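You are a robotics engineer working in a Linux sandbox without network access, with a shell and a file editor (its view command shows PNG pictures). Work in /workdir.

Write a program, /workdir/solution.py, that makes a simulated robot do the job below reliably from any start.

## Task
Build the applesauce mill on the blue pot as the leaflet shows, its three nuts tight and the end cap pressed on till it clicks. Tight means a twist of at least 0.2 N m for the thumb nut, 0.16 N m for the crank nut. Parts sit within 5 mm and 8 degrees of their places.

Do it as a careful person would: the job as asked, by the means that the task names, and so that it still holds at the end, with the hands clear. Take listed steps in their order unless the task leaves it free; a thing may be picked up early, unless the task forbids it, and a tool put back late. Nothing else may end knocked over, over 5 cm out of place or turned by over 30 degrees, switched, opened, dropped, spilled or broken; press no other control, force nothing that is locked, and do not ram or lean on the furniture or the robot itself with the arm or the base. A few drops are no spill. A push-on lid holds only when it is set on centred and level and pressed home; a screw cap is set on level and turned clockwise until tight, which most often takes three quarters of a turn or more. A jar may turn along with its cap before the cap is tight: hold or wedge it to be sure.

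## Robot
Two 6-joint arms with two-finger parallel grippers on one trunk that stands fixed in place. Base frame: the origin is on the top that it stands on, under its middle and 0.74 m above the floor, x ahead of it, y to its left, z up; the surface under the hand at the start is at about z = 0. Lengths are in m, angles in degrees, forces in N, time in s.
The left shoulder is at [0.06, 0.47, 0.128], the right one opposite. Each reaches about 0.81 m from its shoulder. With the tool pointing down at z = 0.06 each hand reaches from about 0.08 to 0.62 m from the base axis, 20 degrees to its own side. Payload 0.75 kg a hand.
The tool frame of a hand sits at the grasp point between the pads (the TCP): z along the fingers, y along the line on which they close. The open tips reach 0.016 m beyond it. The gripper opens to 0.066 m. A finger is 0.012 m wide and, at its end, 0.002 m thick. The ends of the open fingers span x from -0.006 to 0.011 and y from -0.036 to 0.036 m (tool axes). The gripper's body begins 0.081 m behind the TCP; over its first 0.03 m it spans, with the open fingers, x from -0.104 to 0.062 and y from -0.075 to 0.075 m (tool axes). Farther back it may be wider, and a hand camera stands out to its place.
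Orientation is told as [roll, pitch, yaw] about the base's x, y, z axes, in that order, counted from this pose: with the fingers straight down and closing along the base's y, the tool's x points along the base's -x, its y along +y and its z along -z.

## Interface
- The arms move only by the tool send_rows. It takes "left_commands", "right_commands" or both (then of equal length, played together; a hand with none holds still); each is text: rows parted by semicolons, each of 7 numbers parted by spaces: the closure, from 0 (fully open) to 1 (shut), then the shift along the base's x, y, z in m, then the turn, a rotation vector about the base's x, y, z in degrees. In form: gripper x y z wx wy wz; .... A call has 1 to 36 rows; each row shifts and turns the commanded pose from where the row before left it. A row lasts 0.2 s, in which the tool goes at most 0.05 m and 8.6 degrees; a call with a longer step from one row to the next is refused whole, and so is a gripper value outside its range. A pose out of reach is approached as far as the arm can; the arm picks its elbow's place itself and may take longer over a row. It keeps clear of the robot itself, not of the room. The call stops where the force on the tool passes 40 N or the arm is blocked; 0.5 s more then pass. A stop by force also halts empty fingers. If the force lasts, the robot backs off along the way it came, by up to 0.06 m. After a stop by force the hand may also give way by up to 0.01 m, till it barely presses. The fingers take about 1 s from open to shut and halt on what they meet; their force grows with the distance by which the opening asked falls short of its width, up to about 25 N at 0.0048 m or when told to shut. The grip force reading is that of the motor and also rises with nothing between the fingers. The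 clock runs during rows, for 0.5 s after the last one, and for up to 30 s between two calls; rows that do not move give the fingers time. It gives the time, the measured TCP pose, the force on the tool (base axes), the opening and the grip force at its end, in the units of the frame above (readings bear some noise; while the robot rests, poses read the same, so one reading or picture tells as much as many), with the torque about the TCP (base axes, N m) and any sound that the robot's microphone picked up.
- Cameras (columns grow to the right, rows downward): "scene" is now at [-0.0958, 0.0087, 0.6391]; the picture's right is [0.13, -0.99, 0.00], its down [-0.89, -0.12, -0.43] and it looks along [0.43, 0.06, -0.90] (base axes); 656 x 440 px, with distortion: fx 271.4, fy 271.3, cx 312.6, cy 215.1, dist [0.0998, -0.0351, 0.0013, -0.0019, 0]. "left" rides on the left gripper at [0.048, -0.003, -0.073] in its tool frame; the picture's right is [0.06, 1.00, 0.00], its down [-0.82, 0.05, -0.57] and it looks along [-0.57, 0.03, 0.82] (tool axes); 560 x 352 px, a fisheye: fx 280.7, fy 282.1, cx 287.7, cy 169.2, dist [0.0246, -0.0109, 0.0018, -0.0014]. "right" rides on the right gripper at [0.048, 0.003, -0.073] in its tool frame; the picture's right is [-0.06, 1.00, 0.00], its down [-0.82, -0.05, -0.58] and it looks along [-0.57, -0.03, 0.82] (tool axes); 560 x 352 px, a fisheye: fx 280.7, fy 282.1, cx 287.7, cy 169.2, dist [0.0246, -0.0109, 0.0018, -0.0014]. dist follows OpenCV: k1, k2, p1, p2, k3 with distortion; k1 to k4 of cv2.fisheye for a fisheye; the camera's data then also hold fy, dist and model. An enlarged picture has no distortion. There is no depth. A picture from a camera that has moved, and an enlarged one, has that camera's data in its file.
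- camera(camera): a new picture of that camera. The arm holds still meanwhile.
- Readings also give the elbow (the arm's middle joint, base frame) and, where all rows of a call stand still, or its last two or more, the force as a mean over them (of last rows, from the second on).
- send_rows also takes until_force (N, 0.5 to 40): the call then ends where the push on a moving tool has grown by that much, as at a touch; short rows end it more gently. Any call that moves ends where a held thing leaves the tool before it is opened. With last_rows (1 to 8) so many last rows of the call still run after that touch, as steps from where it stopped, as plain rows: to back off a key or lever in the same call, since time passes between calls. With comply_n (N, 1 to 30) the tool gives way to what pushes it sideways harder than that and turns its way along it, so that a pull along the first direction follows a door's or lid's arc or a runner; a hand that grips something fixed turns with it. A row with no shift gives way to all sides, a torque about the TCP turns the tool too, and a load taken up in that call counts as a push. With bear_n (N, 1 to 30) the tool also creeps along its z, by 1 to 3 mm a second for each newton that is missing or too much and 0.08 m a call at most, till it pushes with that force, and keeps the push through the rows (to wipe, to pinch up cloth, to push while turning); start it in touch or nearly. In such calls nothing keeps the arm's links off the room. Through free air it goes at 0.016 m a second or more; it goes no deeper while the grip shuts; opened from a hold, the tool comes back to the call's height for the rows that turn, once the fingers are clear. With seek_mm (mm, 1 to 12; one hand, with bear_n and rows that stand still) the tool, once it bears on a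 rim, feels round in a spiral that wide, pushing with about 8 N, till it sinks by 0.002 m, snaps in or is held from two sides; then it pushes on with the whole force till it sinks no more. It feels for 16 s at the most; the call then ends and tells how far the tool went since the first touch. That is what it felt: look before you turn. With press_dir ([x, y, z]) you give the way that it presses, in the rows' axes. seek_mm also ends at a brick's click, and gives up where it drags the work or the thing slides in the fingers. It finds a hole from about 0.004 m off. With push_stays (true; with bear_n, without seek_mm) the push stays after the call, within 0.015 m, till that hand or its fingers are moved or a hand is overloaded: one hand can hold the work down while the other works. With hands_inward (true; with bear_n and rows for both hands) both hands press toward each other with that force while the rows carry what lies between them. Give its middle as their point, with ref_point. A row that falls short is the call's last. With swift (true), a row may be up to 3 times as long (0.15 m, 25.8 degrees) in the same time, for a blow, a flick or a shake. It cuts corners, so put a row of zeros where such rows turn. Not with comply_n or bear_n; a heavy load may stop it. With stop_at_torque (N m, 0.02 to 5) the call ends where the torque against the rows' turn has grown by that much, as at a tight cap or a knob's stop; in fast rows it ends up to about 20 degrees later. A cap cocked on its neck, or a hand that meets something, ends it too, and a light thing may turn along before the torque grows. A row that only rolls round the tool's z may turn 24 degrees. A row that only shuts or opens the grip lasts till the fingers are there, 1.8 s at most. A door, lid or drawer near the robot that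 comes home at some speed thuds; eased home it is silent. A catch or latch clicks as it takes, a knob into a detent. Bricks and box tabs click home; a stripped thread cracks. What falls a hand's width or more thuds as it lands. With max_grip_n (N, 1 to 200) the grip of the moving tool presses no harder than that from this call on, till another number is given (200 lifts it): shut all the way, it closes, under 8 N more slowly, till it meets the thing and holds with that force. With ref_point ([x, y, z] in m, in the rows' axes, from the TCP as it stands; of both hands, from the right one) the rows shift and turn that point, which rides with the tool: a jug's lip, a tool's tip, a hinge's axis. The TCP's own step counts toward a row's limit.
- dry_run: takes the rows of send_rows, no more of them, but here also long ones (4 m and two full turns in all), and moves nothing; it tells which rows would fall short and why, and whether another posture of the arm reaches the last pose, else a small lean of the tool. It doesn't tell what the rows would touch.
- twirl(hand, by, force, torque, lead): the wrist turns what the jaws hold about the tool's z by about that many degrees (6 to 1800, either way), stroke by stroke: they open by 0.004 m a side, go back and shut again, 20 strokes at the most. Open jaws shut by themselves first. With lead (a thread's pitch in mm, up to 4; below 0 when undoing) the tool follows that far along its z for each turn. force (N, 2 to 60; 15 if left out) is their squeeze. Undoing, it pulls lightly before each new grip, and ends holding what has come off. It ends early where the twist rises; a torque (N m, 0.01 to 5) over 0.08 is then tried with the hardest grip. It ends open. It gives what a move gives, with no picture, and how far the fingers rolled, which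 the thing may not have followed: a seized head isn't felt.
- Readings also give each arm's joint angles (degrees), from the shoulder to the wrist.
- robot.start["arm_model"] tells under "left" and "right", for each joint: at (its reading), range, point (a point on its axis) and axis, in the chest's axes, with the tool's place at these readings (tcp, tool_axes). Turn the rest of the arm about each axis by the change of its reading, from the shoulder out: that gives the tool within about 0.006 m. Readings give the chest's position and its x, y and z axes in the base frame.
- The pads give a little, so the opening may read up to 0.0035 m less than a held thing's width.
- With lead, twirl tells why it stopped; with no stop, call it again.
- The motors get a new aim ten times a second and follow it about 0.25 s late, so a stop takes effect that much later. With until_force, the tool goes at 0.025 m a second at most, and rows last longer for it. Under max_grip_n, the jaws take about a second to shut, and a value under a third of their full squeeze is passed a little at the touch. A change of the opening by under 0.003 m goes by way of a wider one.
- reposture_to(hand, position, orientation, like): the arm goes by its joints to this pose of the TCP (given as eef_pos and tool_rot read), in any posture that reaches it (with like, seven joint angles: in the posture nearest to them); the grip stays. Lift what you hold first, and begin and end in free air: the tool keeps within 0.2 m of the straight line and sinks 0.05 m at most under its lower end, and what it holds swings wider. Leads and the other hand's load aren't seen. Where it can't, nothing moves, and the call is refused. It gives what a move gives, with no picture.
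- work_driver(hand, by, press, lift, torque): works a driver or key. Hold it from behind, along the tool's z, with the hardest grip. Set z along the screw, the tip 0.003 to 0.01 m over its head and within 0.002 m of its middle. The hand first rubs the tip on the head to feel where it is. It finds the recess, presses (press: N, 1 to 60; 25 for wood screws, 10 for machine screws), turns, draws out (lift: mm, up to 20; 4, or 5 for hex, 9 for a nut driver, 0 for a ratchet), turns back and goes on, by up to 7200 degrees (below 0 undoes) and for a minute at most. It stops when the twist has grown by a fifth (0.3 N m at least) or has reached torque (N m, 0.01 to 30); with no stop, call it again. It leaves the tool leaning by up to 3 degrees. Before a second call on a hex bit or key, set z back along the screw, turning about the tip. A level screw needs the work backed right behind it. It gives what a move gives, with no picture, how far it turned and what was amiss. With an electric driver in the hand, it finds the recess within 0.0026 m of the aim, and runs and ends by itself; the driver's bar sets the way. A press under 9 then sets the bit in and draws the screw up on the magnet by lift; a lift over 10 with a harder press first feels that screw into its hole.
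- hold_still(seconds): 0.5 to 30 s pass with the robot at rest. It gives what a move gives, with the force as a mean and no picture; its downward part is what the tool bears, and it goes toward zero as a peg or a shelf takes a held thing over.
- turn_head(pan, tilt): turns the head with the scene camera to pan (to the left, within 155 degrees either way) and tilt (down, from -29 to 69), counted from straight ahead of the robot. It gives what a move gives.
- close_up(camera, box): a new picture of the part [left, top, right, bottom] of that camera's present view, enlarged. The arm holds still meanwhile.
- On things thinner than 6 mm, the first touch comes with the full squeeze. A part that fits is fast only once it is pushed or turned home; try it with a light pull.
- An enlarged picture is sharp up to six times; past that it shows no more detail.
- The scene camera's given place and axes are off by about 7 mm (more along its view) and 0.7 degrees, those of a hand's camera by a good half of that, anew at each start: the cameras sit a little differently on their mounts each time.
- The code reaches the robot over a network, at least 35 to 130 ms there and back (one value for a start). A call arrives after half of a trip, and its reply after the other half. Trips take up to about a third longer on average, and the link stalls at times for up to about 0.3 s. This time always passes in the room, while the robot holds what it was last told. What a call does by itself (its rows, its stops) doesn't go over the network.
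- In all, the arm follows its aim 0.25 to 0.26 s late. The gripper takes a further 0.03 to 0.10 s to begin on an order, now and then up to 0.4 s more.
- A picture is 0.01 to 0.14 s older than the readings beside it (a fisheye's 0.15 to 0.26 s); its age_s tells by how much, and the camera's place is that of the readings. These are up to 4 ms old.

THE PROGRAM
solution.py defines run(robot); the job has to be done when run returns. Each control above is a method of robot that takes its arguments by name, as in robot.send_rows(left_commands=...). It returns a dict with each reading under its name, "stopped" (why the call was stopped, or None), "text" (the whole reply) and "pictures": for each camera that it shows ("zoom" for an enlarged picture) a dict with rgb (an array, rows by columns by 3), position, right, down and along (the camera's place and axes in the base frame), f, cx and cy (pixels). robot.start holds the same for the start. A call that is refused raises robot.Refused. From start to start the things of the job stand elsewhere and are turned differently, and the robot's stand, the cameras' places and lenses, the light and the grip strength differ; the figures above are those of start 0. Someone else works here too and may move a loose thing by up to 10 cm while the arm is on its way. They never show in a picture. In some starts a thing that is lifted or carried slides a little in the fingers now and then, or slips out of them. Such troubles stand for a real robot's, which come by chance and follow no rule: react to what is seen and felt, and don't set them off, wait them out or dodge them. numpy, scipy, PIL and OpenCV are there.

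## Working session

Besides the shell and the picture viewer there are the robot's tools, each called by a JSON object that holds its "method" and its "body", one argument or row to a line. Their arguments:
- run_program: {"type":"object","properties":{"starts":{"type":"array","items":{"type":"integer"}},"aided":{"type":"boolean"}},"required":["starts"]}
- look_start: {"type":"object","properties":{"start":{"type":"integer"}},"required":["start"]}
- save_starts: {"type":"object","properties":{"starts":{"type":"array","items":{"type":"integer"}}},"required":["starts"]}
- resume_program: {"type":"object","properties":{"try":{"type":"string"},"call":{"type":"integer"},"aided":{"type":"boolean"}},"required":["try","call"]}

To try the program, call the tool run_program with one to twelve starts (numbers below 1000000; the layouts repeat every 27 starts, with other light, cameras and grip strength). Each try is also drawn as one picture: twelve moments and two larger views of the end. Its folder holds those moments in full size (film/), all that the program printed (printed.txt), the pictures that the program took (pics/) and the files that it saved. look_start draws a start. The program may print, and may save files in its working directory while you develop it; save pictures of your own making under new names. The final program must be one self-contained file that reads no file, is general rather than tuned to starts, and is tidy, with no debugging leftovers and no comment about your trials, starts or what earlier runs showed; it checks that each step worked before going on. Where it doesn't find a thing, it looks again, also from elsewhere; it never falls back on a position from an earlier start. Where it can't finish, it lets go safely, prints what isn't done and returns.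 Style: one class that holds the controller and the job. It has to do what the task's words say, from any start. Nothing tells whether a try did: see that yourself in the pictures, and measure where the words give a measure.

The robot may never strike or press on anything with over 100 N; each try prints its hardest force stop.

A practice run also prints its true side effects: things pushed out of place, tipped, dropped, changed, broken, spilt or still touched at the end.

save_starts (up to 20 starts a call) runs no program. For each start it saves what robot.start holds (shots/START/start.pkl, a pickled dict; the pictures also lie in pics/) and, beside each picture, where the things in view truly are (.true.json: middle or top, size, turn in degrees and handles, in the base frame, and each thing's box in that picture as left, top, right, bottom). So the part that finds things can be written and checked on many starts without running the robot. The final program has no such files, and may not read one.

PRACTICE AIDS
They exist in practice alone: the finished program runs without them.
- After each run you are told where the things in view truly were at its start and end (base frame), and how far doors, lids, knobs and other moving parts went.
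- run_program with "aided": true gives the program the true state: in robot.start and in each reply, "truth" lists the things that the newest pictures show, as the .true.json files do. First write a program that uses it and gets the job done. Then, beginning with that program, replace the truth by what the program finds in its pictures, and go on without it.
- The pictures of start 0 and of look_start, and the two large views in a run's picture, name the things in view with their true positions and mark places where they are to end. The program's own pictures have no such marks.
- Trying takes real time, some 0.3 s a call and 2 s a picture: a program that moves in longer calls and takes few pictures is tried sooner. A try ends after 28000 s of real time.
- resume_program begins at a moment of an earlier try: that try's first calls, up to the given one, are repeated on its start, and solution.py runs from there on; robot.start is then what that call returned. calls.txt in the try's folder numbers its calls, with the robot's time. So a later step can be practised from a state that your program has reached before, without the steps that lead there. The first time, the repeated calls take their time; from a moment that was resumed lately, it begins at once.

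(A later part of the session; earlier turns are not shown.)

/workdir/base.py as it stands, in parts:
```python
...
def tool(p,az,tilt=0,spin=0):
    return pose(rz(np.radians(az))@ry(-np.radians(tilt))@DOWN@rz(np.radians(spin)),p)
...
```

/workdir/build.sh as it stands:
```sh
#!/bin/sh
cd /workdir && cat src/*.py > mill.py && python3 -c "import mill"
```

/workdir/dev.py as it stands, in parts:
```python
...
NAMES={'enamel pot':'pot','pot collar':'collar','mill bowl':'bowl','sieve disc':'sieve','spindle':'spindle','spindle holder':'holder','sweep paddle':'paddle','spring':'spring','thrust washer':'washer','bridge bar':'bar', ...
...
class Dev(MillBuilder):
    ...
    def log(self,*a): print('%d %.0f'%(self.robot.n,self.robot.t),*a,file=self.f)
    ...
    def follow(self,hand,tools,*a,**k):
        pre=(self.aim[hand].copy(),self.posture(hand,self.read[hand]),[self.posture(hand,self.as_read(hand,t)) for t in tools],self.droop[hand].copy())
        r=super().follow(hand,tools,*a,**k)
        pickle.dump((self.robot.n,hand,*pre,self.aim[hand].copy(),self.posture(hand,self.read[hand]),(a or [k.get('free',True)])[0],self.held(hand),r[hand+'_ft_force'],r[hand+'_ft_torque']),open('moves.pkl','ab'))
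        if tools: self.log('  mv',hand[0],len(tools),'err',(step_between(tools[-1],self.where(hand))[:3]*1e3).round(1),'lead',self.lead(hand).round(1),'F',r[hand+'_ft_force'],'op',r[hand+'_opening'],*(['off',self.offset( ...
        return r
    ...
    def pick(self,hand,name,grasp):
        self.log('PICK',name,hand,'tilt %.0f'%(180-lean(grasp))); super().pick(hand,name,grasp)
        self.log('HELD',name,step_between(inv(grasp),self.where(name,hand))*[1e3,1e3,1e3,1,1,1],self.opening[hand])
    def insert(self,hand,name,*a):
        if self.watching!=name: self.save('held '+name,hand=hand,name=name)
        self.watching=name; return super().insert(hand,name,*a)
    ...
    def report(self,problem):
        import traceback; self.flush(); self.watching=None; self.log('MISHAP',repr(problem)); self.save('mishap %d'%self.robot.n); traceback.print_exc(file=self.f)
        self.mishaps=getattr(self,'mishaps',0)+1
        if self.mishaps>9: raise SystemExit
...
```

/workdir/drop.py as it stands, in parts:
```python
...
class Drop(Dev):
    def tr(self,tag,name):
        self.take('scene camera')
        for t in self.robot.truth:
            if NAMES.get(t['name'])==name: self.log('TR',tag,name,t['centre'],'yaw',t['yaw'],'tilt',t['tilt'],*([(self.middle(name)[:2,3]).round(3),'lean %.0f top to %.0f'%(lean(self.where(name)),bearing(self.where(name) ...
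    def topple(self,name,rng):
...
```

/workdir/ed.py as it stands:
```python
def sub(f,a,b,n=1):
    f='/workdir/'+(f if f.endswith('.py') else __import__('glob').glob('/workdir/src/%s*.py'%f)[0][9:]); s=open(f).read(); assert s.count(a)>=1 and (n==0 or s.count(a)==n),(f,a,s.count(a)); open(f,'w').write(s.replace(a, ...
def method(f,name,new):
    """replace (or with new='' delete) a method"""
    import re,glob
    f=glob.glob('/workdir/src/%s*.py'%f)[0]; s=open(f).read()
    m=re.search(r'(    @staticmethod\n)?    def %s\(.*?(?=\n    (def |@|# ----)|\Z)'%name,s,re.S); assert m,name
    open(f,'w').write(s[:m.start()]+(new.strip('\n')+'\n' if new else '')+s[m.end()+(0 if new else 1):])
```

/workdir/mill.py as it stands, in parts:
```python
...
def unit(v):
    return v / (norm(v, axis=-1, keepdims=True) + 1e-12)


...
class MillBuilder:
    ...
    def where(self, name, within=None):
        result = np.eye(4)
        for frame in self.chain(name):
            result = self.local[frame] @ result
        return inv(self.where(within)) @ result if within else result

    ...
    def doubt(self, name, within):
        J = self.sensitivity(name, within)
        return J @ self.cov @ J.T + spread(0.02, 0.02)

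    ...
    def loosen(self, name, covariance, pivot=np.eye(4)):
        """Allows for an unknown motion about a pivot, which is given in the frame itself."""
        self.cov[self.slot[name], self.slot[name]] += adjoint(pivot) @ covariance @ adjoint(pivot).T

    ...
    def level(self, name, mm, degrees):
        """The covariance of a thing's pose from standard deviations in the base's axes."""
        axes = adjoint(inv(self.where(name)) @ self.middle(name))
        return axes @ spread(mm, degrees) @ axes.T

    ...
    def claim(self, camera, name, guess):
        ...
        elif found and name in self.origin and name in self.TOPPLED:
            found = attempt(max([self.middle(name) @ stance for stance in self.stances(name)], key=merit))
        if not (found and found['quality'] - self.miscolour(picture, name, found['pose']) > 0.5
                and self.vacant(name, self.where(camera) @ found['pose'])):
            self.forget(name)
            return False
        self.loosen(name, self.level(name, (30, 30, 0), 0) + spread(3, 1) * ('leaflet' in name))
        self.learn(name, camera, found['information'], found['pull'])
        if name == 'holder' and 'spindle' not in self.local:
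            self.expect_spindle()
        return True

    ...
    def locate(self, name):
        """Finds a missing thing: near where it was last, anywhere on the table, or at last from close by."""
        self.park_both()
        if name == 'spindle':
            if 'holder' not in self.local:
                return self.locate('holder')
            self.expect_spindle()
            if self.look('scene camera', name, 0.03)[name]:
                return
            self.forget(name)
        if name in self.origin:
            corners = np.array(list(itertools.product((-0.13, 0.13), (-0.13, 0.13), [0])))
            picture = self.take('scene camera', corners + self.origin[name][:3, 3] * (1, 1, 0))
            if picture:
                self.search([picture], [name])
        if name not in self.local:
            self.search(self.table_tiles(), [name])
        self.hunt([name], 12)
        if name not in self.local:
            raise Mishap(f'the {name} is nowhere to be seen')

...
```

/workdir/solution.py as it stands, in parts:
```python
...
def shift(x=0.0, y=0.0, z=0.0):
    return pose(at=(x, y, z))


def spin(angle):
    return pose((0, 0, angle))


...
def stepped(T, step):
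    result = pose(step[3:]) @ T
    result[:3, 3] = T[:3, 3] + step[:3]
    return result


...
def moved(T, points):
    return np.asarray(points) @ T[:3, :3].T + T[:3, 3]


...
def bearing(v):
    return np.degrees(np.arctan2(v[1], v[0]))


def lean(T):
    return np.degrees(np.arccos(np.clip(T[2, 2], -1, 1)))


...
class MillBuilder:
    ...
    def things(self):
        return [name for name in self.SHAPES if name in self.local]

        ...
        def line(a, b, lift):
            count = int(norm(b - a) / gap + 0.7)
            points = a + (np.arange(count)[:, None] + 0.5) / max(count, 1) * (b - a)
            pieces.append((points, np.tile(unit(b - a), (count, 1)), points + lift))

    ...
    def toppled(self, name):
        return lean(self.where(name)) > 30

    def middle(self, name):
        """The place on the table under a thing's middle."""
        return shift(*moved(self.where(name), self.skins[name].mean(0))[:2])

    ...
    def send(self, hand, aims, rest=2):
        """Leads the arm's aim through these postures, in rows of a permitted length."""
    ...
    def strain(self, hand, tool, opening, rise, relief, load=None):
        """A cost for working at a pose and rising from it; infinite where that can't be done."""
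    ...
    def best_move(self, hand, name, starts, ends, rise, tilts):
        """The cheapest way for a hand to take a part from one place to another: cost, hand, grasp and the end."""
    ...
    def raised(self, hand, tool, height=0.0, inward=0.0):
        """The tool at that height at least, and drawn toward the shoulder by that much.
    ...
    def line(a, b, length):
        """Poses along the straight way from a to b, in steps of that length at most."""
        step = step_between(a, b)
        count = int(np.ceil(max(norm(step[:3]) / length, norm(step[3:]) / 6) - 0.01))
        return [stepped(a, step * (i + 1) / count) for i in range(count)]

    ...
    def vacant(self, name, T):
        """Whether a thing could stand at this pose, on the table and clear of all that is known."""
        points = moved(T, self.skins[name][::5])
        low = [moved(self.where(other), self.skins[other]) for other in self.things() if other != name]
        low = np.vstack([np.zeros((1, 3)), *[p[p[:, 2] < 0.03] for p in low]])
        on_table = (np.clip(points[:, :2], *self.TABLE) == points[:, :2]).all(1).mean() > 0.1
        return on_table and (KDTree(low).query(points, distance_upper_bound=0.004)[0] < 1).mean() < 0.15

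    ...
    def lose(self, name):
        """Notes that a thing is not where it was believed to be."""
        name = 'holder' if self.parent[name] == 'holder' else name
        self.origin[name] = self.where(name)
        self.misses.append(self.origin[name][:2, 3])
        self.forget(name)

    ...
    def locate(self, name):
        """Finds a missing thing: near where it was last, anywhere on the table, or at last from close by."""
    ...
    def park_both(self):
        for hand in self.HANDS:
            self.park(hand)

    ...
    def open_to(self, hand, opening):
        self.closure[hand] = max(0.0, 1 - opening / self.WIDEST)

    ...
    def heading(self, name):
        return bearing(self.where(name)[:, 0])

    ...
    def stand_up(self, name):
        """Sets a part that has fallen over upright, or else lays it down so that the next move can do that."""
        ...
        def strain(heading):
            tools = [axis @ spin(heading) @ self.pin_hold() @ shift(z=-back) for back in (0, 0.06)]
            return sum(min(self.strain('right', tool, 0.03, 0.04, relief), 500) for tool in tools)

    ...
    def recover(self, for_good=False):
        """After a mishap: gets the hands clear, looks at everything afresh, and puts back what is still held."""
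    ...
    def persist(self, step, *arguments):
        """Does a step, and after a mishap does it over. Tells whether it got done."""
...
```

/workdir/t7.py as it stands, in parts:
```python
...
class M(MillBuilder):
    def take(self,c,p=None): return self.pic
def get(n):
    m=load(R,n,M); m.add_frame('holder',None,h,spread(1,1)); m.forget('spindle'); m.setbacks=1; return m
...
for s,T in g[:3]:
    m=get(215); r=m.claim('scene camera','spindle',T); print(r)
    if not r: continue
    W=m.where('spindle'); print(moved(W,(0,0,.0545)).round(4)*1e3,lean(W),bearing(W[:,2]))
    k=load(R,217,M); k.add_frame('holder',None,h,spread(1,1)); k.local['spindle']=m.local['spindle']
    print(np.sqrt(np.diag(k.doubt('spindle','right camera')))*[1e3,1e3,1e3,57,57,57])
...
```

```bash
cd /workdir && cat > e6.py <<'EOF'
from ed import *
sub('50',"""        if name == 'holder' and 'spindle' not in self.local:
""","""        if name == 'spindle':
            # It may lean on something, so its distance from the camera stays in doubt.
            ray = np.r_[0.02 * unit(self.where(camera, name)[:3, 3]), 0, 0, 0]
            self.loosen(name, np.outer(ray, ray) + self.level(name, 2, 5))
        elif name == 'holder' and 'spindle' not in self.local:
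""")
EOF
python3 e6.py; ./build.sh; OMP_NUM_THREADS=1 python3 t7.py
```

```text
[ 0.44 -0.37  0.  ]
0.35 [ 0.46 -0.37  0.01] 90 120 True
0.34 [ 0.51 -0.56  0.03] 107 66 True
0.34 [ 0.45 -0.37  0.03] 102 114 True
0.33 [ 0.53 -0.39  0.03] 102 -78 True
0.32 [ 0.51 -0.56  0.03] 107 66 True
0.32 [ 0.52 -0.4   0.03] 107 -72 True
True
[ 430.  -319.7    0.9] 94.91205751689695 117.745775544632
[1.57 2.46 1.76 1.43 0.6  1.23]
   False 0.25 [ 430.  -319.7    0.9] 94.91205751689695 117.745775544632
   False 0.25 [ 430.  -319.7    0.9] 94.91205751689695 117.745775544632
   False 0.26 [ 430.  -319.7    0.9] 94.91205751689695 117.745775544632
False
True
[ 426.8 -321.2    8.8] 108.00281140802511 111.57834097811363
[1.53 2.39 1.8  1.43 0.6  1.23]
   False 0.31 [ 426.8 -321.2    8.8] 108.00281140802511 111.57834097811363
   False 0.32 [ 426.8 -321.2    8.8] 108.00281140802511 111.57834097811363
   False 0.41 [ 426.8 -321.2    8.8] 108.00281140802511 111.57834097811363
```

```bash
cd /workdir && sed -i "s/k.local\['spindle'\]=m.local\['spindle'\]/k.local['spindle']=m.local['spindle']; k.cov=m.cov/" t7.py; OMP_NUM_THREADS=1 python3 t7.py | tail -14
```

```text
0.32 [ 0.52 -0.4   0.03] 107 -72 True
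True
[ 430.  -319.7    0.9] 94.91205751689695 117.745775544632
[15.67  8.77 11.62  5.01  5.07  5.34]
   True 0.42 [ 417.7 -315.4    7.8] 95.62776619768097 113.07846177469405
   False 0.42 [ 430.  -319.7    0.9] 94.91205751689695 117.745775544632
   False 0.41 [ 430.  -319.7    0.9] 94.91205751689695 117.745775544632
False
True
[ 426.8 -321.2    8.8] 108.00281140802511 111.57834097811363
[17.81  9.39  7.55  5.    5.04  5.12]
   True 0.59 [ 415.5 -315.2   20.1] 106.43453491552081 111.47415711639013
   True 0.59 [ 415.5 -315.2   20.1] 106.46269432775381 111.47255936056636
   True 0.59 [ 415.5 -315.1   20.1] 106.53665914781786 111.46118431535099
```

```bash
cd /workdir && cat > e6.py <<'EOF'
from ed import *
method('50','vacant','''    def vacant(self, name, T):
        """Whether a thing could rest at this pose, on the table and clear of all else. The spindle may lean on it."""
        points, (height, share) = moved(T, self.skins[name][::5]), (0.008, 0.05) if name == 'spindle' else (0.03, 0.15)
        low = [moved(self.where(other), self.skins[other]) for other in self.things() if other != name]
        low = np.vstack([np.zeros((1, 3)), *[p[p[:, 2] < height] for p in low]])
        on_table = (np.clip(points[:, :2], *self.TABLE) == points[:, :2]).all(1).mean() > 0.1
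        return on_table and (KDTree(low).query(points, distance_upper_bound=0.004)[0] < 1).mean() < share
''')
EOF
python3 e6.py; ./build.sh; OMP_NUM_THREADS=1 python3 t7.py | head -8
cat > drop2.py <<'EOF'
import sys; sys.path.insert(0,'/workdir')
from dev import *
class Drop(Dev):
    def tr(self,tag,name):
        self.take('scene camera'); r=None
        for t in self.robot.truth:
            if NAMES.get(t['name'])==name:
                r=t; self.log('TR',tag,name,t['centre'],'yaw',t['yaw'],'tilt',t['tilt'],*([(self.middle(name)[:2,3]).round(3).tolist(),'lean %.0f top to %.0f'%(lean(self.where(name)),bearing(self.where(name)[:,2]))] if name in self.local else []))
        return r
    def hunt(self,names,looks): return super().hunt(names,min(looks,3) if len(names)==1 else looks)
    def slip(self,name,rng,tip):
        T=self.where(name)
        _,hand,grasp,_=min((self.best_move(h,name,[T],[T],.05,self.TILTS) for h in self.HANDS),key=lambda m:m[0])
        self.pick(hand,name,grasp); tool=self.where(hand)
        if tip:
            relief=self.relief(); tool=self.raised(hand,tool,.06)
            goals=[stepped(tool,np.r_[0,0,0,50*spin(a)[:3,0]]) for a in (rng.uniform(0,360,8) if name!='crank' else self.heading(name)+np.array([0,180]))]
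            goal=min(goals,key=lambda g:self.strain(hand,g,.03,0,relief)>40)
            way=self.line(self.where(hand),tool,.02)+self.line(tool,goal,.02)
        else:
            d=unit((self.where('pot')-tool)[:2,3])*rng.uniform(0,.03)
            way=self.line(tool,self.raised(hand,shift(*d)@tool,tool[2,3]+rng.uniform(.02,.1)),.02)
        self.follow(hand,way)
        self.open_to(hand,self.opening[hand]+.006); self.lose(name); self.send(hand,[],rest=5)
        self.recover(); return self.tr('fell',name)
    def right(self,name):
        if name not in self.local: self.locate(name)
        self.tr('found',name)
        for i in range(3):
            if self.toppled(name):
                self.stand_up(name); self.park_both(); self.tr('moved',name)
    def attempt(self,f,name):
        self.bumps=[]; self.mishaps=0
        for self.setbacks in (1,2,3):
            try:
                if self.setbacks>1: self.recover()
                f(name); return True
            except Exception as e: self.report(e)
        self.persist(self.recover,True); return False
def run(robot):
    m=Drop(robot); S=int(os.getcwd().split('start')[-1].split('_')[0]); rng=np.random.default_rng(S)
    m.persist(m.survey)
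    for name in ['spring',['crank','grip'][S%2]]:
        try: m.setbacks=0; t=m.slip(name,rng,S%4>0)
        except Exception as e: m.report(e); m.persist(m.recover); continue
        m.log('RESULT',name,m.attempt(m.right,name))
    for name in ('collar','bowl','sieve'): m.persist(m.add_part,name)
    m.setbacks=0; m.slip('spindle',rng,False)
    m.log('RESULT','spindle',m.attempt(m.add_part,'spindle')); m.tr('end','spindle')
EOF
cp drop2.py solution.py
```

```text
[ 0.44 -0.37  0.  ]
0.35 [ 0.46 -0.37  0.01] 90 120 False
0.34 [ 0.51 -0.56  0.03] 107 66 True
0.34 [ 0.45 -0.37  0.03] 102 114 True
0.33 [ 0.53 -0.39  0.03] 102 -78 True
0.32 [ 0.51 -0.56  0.03] 107 66 True
0.32 [ 0.52 -0.4   0.03] 107 -72 True
False
```

{"method": "run_program", "body": {
  "starts": [334,335,336,337,338,339,340,341,342,343],
  "aided": true
}}

```text
start 334: the program ran to its end; ended at 504 s after 385 calls; force stops 0; side effects: none; picture: runs/043_start334/film.png
truly, at the start (base frame, m): enamel pot middle [0.344, 0.093, 0.04], turned 2.0 degrees; pot collar middle [0.151, -0.105, 0.009], turned -88.0 degrees; mill bowl middle [0.387, 0.317, 0.051], turned 96.0 degrees; sieve disc middle [0.122, 0.092, 0.011], turned -71.0 degrees; spindle middle [0.552, -0.27, 0.06], turned -117.0 degrees; sweep paddle middle [0.24, -0.329, 0.02], turned 18.0 degrees; spring middle [0.286, -0.188, 0.012], turned 54.0 degrees; thrust washer middle [0.237, 0.328, 0.004], turned -10.0 degrees; bridge bar middle [0.428, -0.194, 0.005], turned 176.0 degrees; bearing bush middle [0.132, 0.365, 0.009], turned -179.0 degrees; crank middle [0.315, -0.068, 0.025], turned 126.0 degrees; wooden grip middle [0.443, -0.392, 0.016], turned -86.0 degrees; thumb nut middle [0.033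, 0.25, 0.007], turned 111.0 degrees; thumb nut middle [0.265, 0.231, 0.007], turned 119.0 degrees; crank nut middle [0.417, -0.31, 0.008], turned -1.0 degrees; end cap middle [0.024, -0.242, 0.008], turned 7.0 degrees
truly, at the end (base frame, m): enamel pot middle [0.344, 0.093, 0.04], turned 2.0 degrees; pot collar middle [0.345, 0.094, 0.083], turned -101.0 degrees; mill bowl middle [0.344, 0.093, 0.125], turned 36.0 degrees; sieve disc middle [0.344, 0.092, 0.089], turned -35.0 degrees; spindle middle [0.496, -0.23, 0.019], turned 38.0 degrees; sweep paddle middle [0.24, -0.329, 0.02], turned 18.0 degrees; spring middle [0.086, 0.191, 0.012], turned 22.0 degrees; thrust washer middle [0.237, 0.328, 0.004], turned -10.0 degrees; bridge bar middle [0.429, -0.193, 0.005], turned 176.0 degrees; bearing bush middle [0.132, 0.365, 0.009], turned -179.0 degrees; crank middle [0.371, -0.08, 0.025], turned 144.0 degrees; wooden grip middle [0.443, -0.392, 0.016], turned -86.0 degrees; thumb nut middle [0.033, 0.25, 0.007], turned 111.0 degrees; thumb nut middle [0.265, 0.231, 0.007], turned 119.0 degrees; crank nut middle [0.417, -0.31, 0.008], turned -1.0 degrees; end cap middle [0.024, -0.242, 0.008], turned 7.0 degrees

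start 335: the program ran to its end; ended at 487 s after 387 calls; force stops 0; side effects: none; picture: runs/043_start335/film.png
truly, at the start (base frame, m): enamel pot middle [0.364, 0.126, 0.04], turned -89.0 degrees; pot collar middle [0.27, -0.112, 0.009], turned -91.0 degrees; mill bowl middle [0.428, 0.424, 0.051], turned -82.0 degrees; sieve disc middle [0.2, 0.371, 0.011], turned -161.0 degrees; spindle middle [0.538, -0.277, 0.06], turned -95.0 degrees; sweep paddle middle [0.159, -0.267, 0.02], turned -1.0 degrees; spring middle [0.2, -0.341, 0.012], turned 49.0 degrees; thrust washer middle [0.206, 0.126, 0.004], turned -3.0 degrees; bridge bar middle [0.443, -0.12, 0.005], turned -89.0 degrees; bearing bush middle [0.218, 0.532, 0.009], turned 138.0 degrees; crank middle [0.504, -0.015, 0.025], turned 67.0 degrees; wooden grip middle [0.563, -0.117, 0.016], turned 100.0 degrees; thumb nut middle [0.233, 0.196, 0.007], turned -116.0 degrees; thumb nut middle [0.428, 0.265, 0.007], turned 1.0 degrees; crank nut middle [0.508, 0.118, 0.008], turned -147.0 degrees; end cap middle [0.397, -0.256, 0.008], turned -53.0 degrees
truly, at the end (base frame, m): enamel pot middle [0.364, 0.126, 0.04], turned -89.0 degrees; pot collar middle [0.363, 0.127, 0.083], turned -16.0 degrees; mill bowl middle [0.362, 0.128, 0.125], turned -138.0 degrees; sieve disc middle [0.362, 0.129, 0.089], turned -178.0 degrees; spindle middle [0.361, 0.129, 0.139], turned -108.0 degrees; sweep paddle middle [0.159, -0.267, 0.02], turned -1.0 degrees; spring middle [0.2, -0.335, 0.008], turned -73.0 degrees; thrust washer middle [0.206, 0.126, 0.004], turned -3.0 degrees; bridge bar middle [0.443, -0.12, 0.005], turned -89.0 degrees; bearing bush middle [0.218, 0.532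, 0.009], turned 138.0 degrees; crank middle [0.504, -0.015, 0.025], turned 67.0 degrees; wooden grip middle [0.2, 0.061, 0.016], turned 33.0 degrees; thumb nut middle [0.233, 0.196, 0.007], turned -116.0 degrees; thumb nut middle [0.428, 0.265, 0.007], turned 1.0 degrees; end cap middle [0.397, -0.256, 0.008], turned -53.0 degrees; shipping label middle [0.333, 0.685, 0.075], turned -90.0 degrees

start 336: the program ran to its end; ended at 330 s after 281 calls; force stops 0; side effects: none; picture: runs/043_start336/film.png
truly, at the start (base frame, m): enamel pot middle [0.274, 0.068, 0.04], turned -87.0 degrees; pot collar middle [0.267, -0.151, 0.009], turned -93.0 degrees; mill bowl middle [0.385, 0.31, 0.051], turned -90.0 degrees; sieve disc middle [0.051, 0.179, 0.011], turned 171.0 degrees; spindle middle [0.413, -0.354, 0.06], turned -88.0 degrees; sweep paddle middle [0.259, -0.333, 0.02], turned -81.0 degrees; spring middle [0.352, -0.299, 0.012], turned 101.0 degrees; thrust washer middle [0.385, 0.456, 0.004], turned -117.0 degrees; bridge bar middle [0.442, -0.191, 0.005], turned -101.0 degrees; bearing bush middle [0.151, 0.088, 0.009], turned 7.0 degrees; crank middle [0.553, -0.354, 0.025], turned 156.0 degrees; wooden grip middle [0.173, -0.293, 0.016], turned 63.0 degrees; thumb nut middle [0.094, 0.339, 0.007], turned 141.0 degrees; thumb nut middle [0.153, 0.325, 0.007], turned -150.0 degrees; crank nut middle [0.408, 0.109, 0.008], turned 74.0 degrees; end cap middle [0.119, 0.007, 0.008], turned 143.0 degrees
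truly, at the end (base frame, m): enamel pot middle [0.274, 0.068, 0.04], turned -87.0 degrees; pot collar middle [0.274, 0.068, 0.083], turned -104.0 degrees; mill bowl middle [0.273, 0.067, 0.125], turned -152.0 degrees; sieve disc middle [0.274, 0.066, 0.089], turned -161.0 degrees; spindle middle [0.406, -0.341, 0.075], turned -88.0 degrees; sweep paddle middle [0.259, -0.333, 0.02], turned -81.0 degrees; spring middle [0.346, -0.271, 0.012], turned 110.0 degrees; thrust washer middle [0.385, 0.456, 0.004], turned -117.0 degrees; bridge bar middle [0.442, -0.191, 0.005], turned -101.0 degrees; bearing bush middle [0.151, 0.088, 0.009], turned 7.0 degrees; crank middle [0.552, -0.363, 0.025], turned -168.0 degrees; wooden grip middle [0.173, -0.293, 0.016], turned 63.0 degrees; thumb nut middle [0.094, 0.339, 0.007], turned 141.0 degrees; thumb nut middle [0.153, 0.325, 0.007], turned -150.0 degrees; crank nut middle [0.408, 0.109, 0.008], turned 74.0 degrees; end cap middle [0.119, 0.007, 0.008], turned 143.0 degrees

start 337: the program ran to its end; ended at 496 s after 363 calls; force stops 0; side effects: none; picture: runs/043_start337/film.png
truly, at the start (base frame, m): enamel pot middle [0.257, 0.079, 0.04], turned -90.0 degrees; pot collar middle [0.266, -0.145, 0.009], turned -90.0 degrees; mill bowl middle [0.377, 0.357, 0.051], turned -89.0 degrees; sieve disc middle [0.13, 0.311, 0.011], turned -54.0 degrees; spindle middle [0.393, -0.315, 0.06], turned -82.0 degrees; sweep paddle middle [0.258, -0.33, 0.02], turned -66.0 degrees; spring middle [0.439, -0.417, 0.012], turned -63.0 degrees; thrust washer middle [0.263, 0.244, 0.004], turned -171.0 degrees; bridge bar middle [0.39, -0.162, 0.005], turned -93.0 degrees; bearing bush middle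 [0.099, 0.019, 0.009], turned 93.0 degrees; crank middle [0.418, 0.039, 0.025], turned 78.0 degrees; wooden grip middle [0.447, -0.184, 0.016], turned 34.0 degrees; thumb nut middle [0.237, 0.472, 0.007], turned -77.0 degrees; thumb nut middle [0.239, 0.364, 0.007], turned 134.0 degrees; crank nut middle [0.538, -0.217, 0.008], turned 96.0 degrees; end cap middle [0.467, -0.329, 0.008], turned -108.0 degrees
truly, at the end (base frame, m): enamel pot middle [0.257, 0.079, 0.04], turned -90.0 degrees; pot collar middle [0.257, 0.079, 0.083], turned -104.0 degrees; mill bowl middle [0.257, 0.079, 0.125], turned -153.0 degrees; sieve disc middle [0.256, 0.078, 0.089], turned -55.0 degrees; spindle middle [0.384, -0.292, 0.075], turned -82.0 degrees; sweep paddle middle [0.258, -0.33, 0.02], turned -66.0 degrees; spring middle [0.091, 0.107, 0.008], turned -176.0 degrees; thrust washer middle [0.263, 0.244, 0.004], turned -171.0 degrees; bridge bar middle [0.389, -0.162, 0.005], turned -93.0 degrees; bearing bush middle [0.099, 0.019, 0.009], turned 93.0 degrees; crank middle [0.418, 0.039, 0.025], turned 78.0 degrees; wooden grip middle [0.128, -0.098, 0.016], turned -110.0 degrees; thumb nut middle [0.237, 0.472, 0.007], turned -77.0 degrees; thumb nut middle [0.239, 0.364, 0.007], turned 134.0 degrees; crank nut middle [0.538, -0.217, 0.008], turned 96.0 degrees; end cap middle [0.467, -0.329, 0.008], turned -108.0 degrees

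start 338: the program ran to its end; ended at 589 s after 428 calls; force stops 0; side effects: none; picture: runs/043_start338/film.png
truly, at the start (base frame, m): enamel pot middle [0.348, 0.075, 0.04], turned -90.0 degrees; pot collar middle [0.324, -0.134, 0.009], turned -88.0 degrees; mill bowl middle [0.401, 0.381, 0.051], turned -86.0 degrees; sieve disc middle [0.197, 0.19, 0.011], turned -76.0 degrees; spindle middle [0.374, -0.288, 0.06], turned -90.0 degrees; sweep paddle middle [0.145, -0.287, 0.02], turned -176.0 degrees; spring middle [0.476, -0.35, 0.012], turned 16.0 degrees; thrust washer middle [0.097, 0.366, 0.004], turned 161.0 degrees; bridge bar middle [0.452, -0.166, 0.005], turned -94.0 degrees; bearing bush middle [0.261, 0.37, 0.009], turned -97.0 degrees; crank middle [0.511, -0.094, 0.025], turned -95.0 degrees; wooden grip middle [0.541, -0.323, 0.016], turned 140.0 degrees; thumb nut middle [0.252, 0.309, 0.007], turned -20.0 degrees; thumb nut middle [0.368, 0.241, 0.007], turned 163.0 degrees; crank nut middle [0.577, -0.192, 0.008], turned 62.0 degrees; end cap middle [0.43, -0.33, 0.008], turned -66.0 degrees
truly, at the end (base frame, m): enamel pot middle [0.348, 0.075, 0.04], turned -90.0 degrees; pot collar middle [0.348, 0.074, 0.083], turned -149.0 degrees; mill bowl middle [0.348, 0.073, 0.125], turned -145.0 degrees; sieve disc middle [0.348, 0.075, 0.089], turned -41.0 degrees; spindle middle [0.372, -0.263, 0.075], turned -90.0 degrees; sweep paddle middle [0.145, -0.287, 0.02], turned -176.0 degrees; spring middle [0.187, -0.066, 0.012], turned -81.0 degrees; thrust washer middle [0.097, 0.366, 0.004], turned 161.0 degrees; bridge bar middle [0.452, -0.166, 0.005], turned -94.0 degrees; bearing bush middle [0.261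, 0.37, 0.009], turned -97.0 degrees; crank middle [0.502, -0.073, 0.011], turned -93.0 degrees; wooden grip middle [0.541, -0.323, 0.016], turned 140.0 degrees; thumb nut middle [0.252, 0.309, 0.007], turned -20.0 degrees; thumb nut middle [0.368, 0.241, 0.007], turned 163.0 degrees; crank nut middle [0.577, -0.192, 0.008], turned 62.0 degrees; end cap middle [0.43, -0.33, 0.008], turned -66.0 degrees

start 339: the program ran to its end; ended at 377 s after 351 calls; force stops 0; side effects: none; picture: runs/043_start339/film.png
truly, at the start (base frame, m): enamel pot middle [0.385, 0.141, 0.04], turned 159.0 degrees; pot collar middle [0.316, -0.095, 0.009], turned -90.0 degrees; mill bowl middle [0.44, 0.388, 0.051], turned -91.0 degrees; sieve disc middle [0.154, 0.324, 0.011], turned -86.0 degrees; spindle middle [0.533, -0.159, 0.06], turned -120.0 degrees; sweep paddle middle [0.232, -0.26, 0.02], turned -127.0 degrees; spring middle [0.368, -0.293, 0.012], turned -67.0 degrees; thrust washer middle [0.267, 0.384, 0.004], turned 109.0 degrees; bridge bar middle [0.446, -0.11, 0.005], turned -90.0 degrees; bearing bush middle [0.204, 0.424, 0.009], turned -41.0 degrees; crank middle [0.168, 0.149, 0.025], turned 3.0 degrees; wooden grip middle [0.497, -0.056, 0.016], turned 101.0 degrees; thumb nut middle [0.22, 0.528, 0.007], turned 111.0 degrees; thumb nut middle [0.274, 0.309, 0.007], turned 85.0 degrees; crank nut middle [0.448, -0.262, 0.008], turned -109.0 degrees; end cap middle [0.407, -0.326, 0.008], turned -97.0 degrees
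truly, at the end (base frame, m): enamel pot middle [0.386, 0.141, 0.04], turned 159.0 degrees; pot collar middle [0.386, 0.141, 0.083], turned -127.0 degrees; mill bowl middle [0.386, 0.141, 0.125], turned -133.0 degrees; sieve disc middle [0.386, 0.14, 0.089], turned -71.0 degrees; spindle middle [0.523, -0.141, 0.075], turned -120.0 degrees; sweep paddle middle [0.232, -0.26, 0.02], turned -127.0 degrees; spring middle [0.422, -0.255, 0.008], turned 155.0 degrees; thrust washer middle [0.267, 0.384, 0.004], turned 109.0 degrees; bridge bar middle [0.446, -0.11, 0.005], turned -90.0 degrees; bearing bush middle [0.204, 0.424, 0.009], turned -41.0 degrees; crank middle [0.168, 0.149, 0.025], turned 3.0 degrees; wooden grip middle [0.493, -0.12, 0.012], turned -35.0 degrees; thumb nut middle [0.22, 0.528, 0.007], turned 111.0 degrees; thumb nut middle [0.274, 0.309, 0.007], turned 85.0 degrees; crank nut middle [0.449, -0.261, 0.008], turned -109.0 degrees; end cap middle [0.407, -0.326, 0.008], turned -97.0 degrees

start 340: the program ran to its end; ended at 436 s after 354 calls; force stops 0; side effects: none; picture: runs/043_start340/film.png
truly, at the start (base frame, m): enamel pot middle [0.252, 0.06, 0.04], turned -12.0 degrees; pot collar middle [0.266, -0.145, 0.009], turned -90.0 degrees; mill bowl middle [0.379, 0.332, 0.051], turned -91.0 degrees; sieve disc middle [0.085, 0.269, 0.011], turned 99.0 degrees; spindle middle [0.475, -0.281, 0.06], turned -74.0 degrees; sweep paddle middle [0.261, -0.331, 0.02], turned -174.0 degrees; spring middle [0.403, -0.428, 0.012], turned 148.0 degrees; thrust washer middle [0.463, 0.48, 0.004], turned -105.0 degrees; bridge bar middle [0.391, -0.205, 0.005], turned -89.0 degrees; bearing bush middle [0.261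, 0.22, 0.009], turned 22.0 degrees; crank middle [0.441, -0.102, 0.025], turned -95.0 degrees; wooden grip middle [0.543, -0.225, 0.016], turned 65.0 degrees; thumb nut middle [0.16, 0.371, 0.007], turned -168.0 degrees; thumb nut middle [0.228, 0.448, 0.007], turned 14.0 degrees; crank nut middle [0.147, -0.279, 0.008], turned -42.0 degrees; end cap middle [0.459, -0.379, 0.008], turned 106.0 degrees
truly, at the end (base frame, m): enamel pot middle [0.252, 0.06, 0.04], turned -12.0 degrees; pot collar middle [0.251, 0.06, 0.083], turned -113.0 degrees; mill bowl middle [0.25, 0.059, 0.125], turned -158.0 degrees; sieve disc middle [0.251, 0.058, 0.089], turned 106.0 degrees; spindle middle [0.4, -0.262, 0.015], turned -62.0 degrees; sweep paddle middle [0.261, -0.331, 0.02], turned -174.0 degrees; spring middle [0.082, -0.109, 0.008], turned -55.0 degrees; thrust washer middle [0.463, 0.48, 0.004], turned -105.0 degrees; bridge bar middle [0.391, -0.205, 0.005], turned -90.0 degrees; bearing bush middle [0.261, 0.22, 0.009], turned 22.0 degrees; crank middle [0.42, -0.043, 0.025], turned -107.0 degrees; wooden grip middle [0.543, -0.225, 0.016], turned 65.0 degrees; thumb nut middle [0.16, 0.371, 0.007], turned -168.0 degrees; thumb nut middle [0.228, 0.448, 0.007], turned 14.0 degrees; crank nut middle [0.147, -0.279, 0.008], turned -42.0 degrees; end cap middle [0.459, -0.379, 0.008], turned 106.0 degrees

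start 341: the program ran to its end; ended at 611 s after 499 calls; force stops 0; side effects: none; picture: runs/043_start341/film.png
truly, at the start (base frame, m): enamel pot middle [0.321, 0.068, 0.04], turned -94.0 degrees; pot collar middle [0.299, -0.145, 0.009], turned -89.0 degrees; mill bowl middle [0.452, 0.434, 0.051], turned 104.0 degrees; sieve disc middle [0.137, 0.152, 0.011], turned 56.0 degrees; spindle middle [0.457, -0.336, 0.06], turned -93.0 degrees; sweep paddle middle [0.076, -0.228, 0.02], turned 92.0 degrees; spring middle [0.529, -0.36, 0.012], turned 141.0 degrees; thrust washer middle [0.413, 0.251, 0.004], turned 76.0 degrees; bridge bar middle [0.516, -0.248, 0.005], turned -4.0 degrees; bearing bush middle [0.364, 0.269, 0.009], turned 93.0 degrees; crank middle [0.463, 0.108, 0.025], turned -3.0 degrees; wooden grip middle [0.493, -0.109, 0.016], turned 66.0 degrees; thumb nut middle [0.283, 0.331, 0.007], turned 15.0 degrees; thumb nut middle [0.474, 0.236, 0.007], turned 109.0 degrees; crank nut middle [0.596, -0.332, 0.008], turned -167.0 degrees; end cap middle [0.102, -0.056, 0.008], turned 77.0 degrees
truly, at the end (base frame, m): enamel pot middle [0.321, 0.069, 0.04], turned -93.0 degrees; pot collar middle [0.321, 0.07, 0.083], turned -123.0 degrees; mill bowl middle [0.504, 0.496, 0.067], turned 64.0 degrees; sieve disc middle [0.137, 0.152, 0.011], turned 56.0 degrees; spindle middle [0.457, -0.336, 0.06], turned -93.0 degrees; sweep paddle middle [0.076, -0.228, 0.02], turned 92.0 degrees; spring middle [0.494, -0.4, 0.012], turned 142.0 degrees; thrust washer middle [0.413, 0.251, 0.004], turned 76.0 degrees; bridge bar middle [0.516, -0.248, 0.005], turned -4.0 degrees; bearing bush middle [0.364, 0.269, 0.009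], turned 93.0 degrees; crank middle [0.463, 0.108, 0.025], turned -3.0 degrees; wooden grip middle [0.493, -0.109, 0.016], turned 66.0 degrees; thumb nut middle [0.283, 0.331, 0.007], turned 15.0 degrees; thumb nut middle [0.474, 0.236, 0.007], turned 109.0 degrees; crank nut middle [0.596, -0.332, 0.008], turned -167.0 degrees; end cap middle [0.102, -0.056, 0.008], turned 77.0 degrees

start 342: the program ran to its end; ended at 368 s after 294 calls; force stops 0; side effects: none; picture: runs/043_start342/film.png
truly, at the start (base frame, m): enamel pot middle [0.348, 0.163, 0.04], turned -90.0 degrees; pot collar middle [0.277, -0.089, 0.009], turned -88.0 degrees; mill bowl middle [0.443, 0.395, 0.051], turned -90.0 degrees; sieve disc middle [0.139, 0.185, 0.011], turned 16.0 degrees; spindle middle [0.466, -0.288, 0.06], turned -81.0 degrees; sweep paddle middle [0.265, -0.256, 0.02], turned -99.0 degrees; spring middle [0.397, -0.289, 0.012], turned 31.0 degrees; thrust washer middle [0.4, 0.537, 0.004], turned -141.0 degrees; bridge bar middle [0.403, -0.064, 0.005], turned -89.0 degrees; bearing bush middle [0.208, 0.277, 0.009], turned -57.0 degrees; crank middle [0.489, -0.081, 0.025], turned 85.0 degrees; wooden grip middle [0.537, -0.151, 0.016], turned -92.0 degrees; thumb nut middle [0.22, 0.454, 0.007], turned 62.0 degrees; crank nut middle [0.485, 0.056, 0.008], turned -133.0 degrees; end cap middle [0.464, -0.185, 0.008], turned -100.0 degrees; spindle holder middle [0.466, -0.288, 0.01], turned -81.0 degrees
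truly, at the end (base frame, m): enamel pot middle [0.348, 0.163, 0.04], turned -90.0 degrees; pot collar middle [0.347, 0.162, 0.083], turned -42.0 degrees; mill bowl middle [0.348, 0.163, 0.125], turned -136.0 degrees; sieve disc middle [0.349, 0.163, 0.089], turned 45.0 degrees; spindle middle [0.349, 0.163, 0.139], turned -92.0 degrees; sweep paddle middle [0.265, -0.256, 0.02], turned -99.0 degrees; spring middle [0.452, -0.382, 0.012], turned -25.0 degrees; thrust washer middle [0.4, 0.537, 0.004], turned -141.0 degrees; bridge bar middle [0.403, -0.064, 0.005], turned -89.0 degrees; bearing bush middle [0.208, 0.277, 0.009], turned -57.0 degrees; crank middle [0.497, -0.127, 0.011], turned 83.0 degrees; wooden grip middle [0.537, -0.151, 0.016], turned -92.0 degrees; thumb nut middle [0.22, 0.454, 0.007], turned 62.0 degrees; crank nut middle [0.485, 0.056, 0.008], turned -133.0 degrees; end cap middle [0.464, -0.185, 0.008], turned -100.0 degrees; shipping label middle [0.333, 0.685, 0.075], turned -90.0 degrees

start 343: the program ran to its end; ended at 407 s after 341 calls; force stops 0; side effects: none; picture: runs/043_start343/film.png
truly, at the start (base frame, m): enamel pot middle [0.334, 0.141, 0.04], turned -91.0 degrees; pot collar middle [0.25, -0.092, 0.009], turned -84.0 degrees; mill bowl middle [0.385, 0.434, 0.051], turned -98.0 degrees; sieve disc middle [0.121, 0.087, 0.011], turned 55.0 degrees; spindle middle [0.548, -0.186, 0.06], turned -90.0 degrees; sweep paddle middle [0.187, -0.282, 0.02], turned 117.0 degrees; spring middle [0.276, -0.325, 0.012], turned -146.0 degrees; thrust washer middle [0.043, 0.277, 0.004], turned 134.0 degrees; bridge bar middle [0.429, -0.116, 0.005], turned -101.0 degrees; bearing bush middle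 [0.191, 0.417, 0.009], turned 74.0 degrees; crank middle [0.527, -0.28, 0.025], turned 166.0 degrees; wooden grip middle [0.403, -0.289, 0.016], turned -84.0 degrees; thumb nut middle [0.249, 0.508, 0.007], turned -120.0 degrees; thumb nut middle [0.249, 0.421, 0.007], turned -114.0 degrees; crank nut middle [0.457, 0.045, 0.008], turned 156.0 degrees; end cap middle [0.407, -0.367, 0.008], turned -22.0 degrees
truly, at the end (base frame, m): enamel pot middle [0.334, 0.14, 0.04], turned -91.0 degrees; pot collar middle [0.335, 0.14, 0.083], turned -86.0 degrees; mill bowl middle [0.336, 0.14, 0.125], turned -140.0 degrees; sieve disc middle [0.336, 0.14, 0.089], turned 94.0 degrees; spindle middle [0.474, -0.206, 0.014], turned -84.0 degrees; sweep paddle middle [0.187, -0.282, 0.02], turned 117.0 degrees; spring middle [0.326, -0.339, 0.008], turned -156.0 degrees; thrust washer middle [0.043, 0.277, 0.004], turned 134.0 degrees; bridge bar middle [0.428, -0.116, 0.005], turned -101.0 degrees; bearing bush middle [0.191, 0.417, 0.009], turned 74.0 degrees; crank middle [0.527, -0.28, 0.025], turned 166.0 degrees; wooden grip middle [0.116, -0.082, 0.016], turned -166.0 degrees; thumb nut middle [0.249, 0.508, 0.007], turned -120.0 degrees; thumb nut middle [0.249, 0.421, 0.007], turned -114.0 degrees; crank nut middle [0.457, 0.045, 0.008], turned 156.0 degrees; end cap middle [0.407, -0.367, 0.008], turned -22.0 degrees
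```

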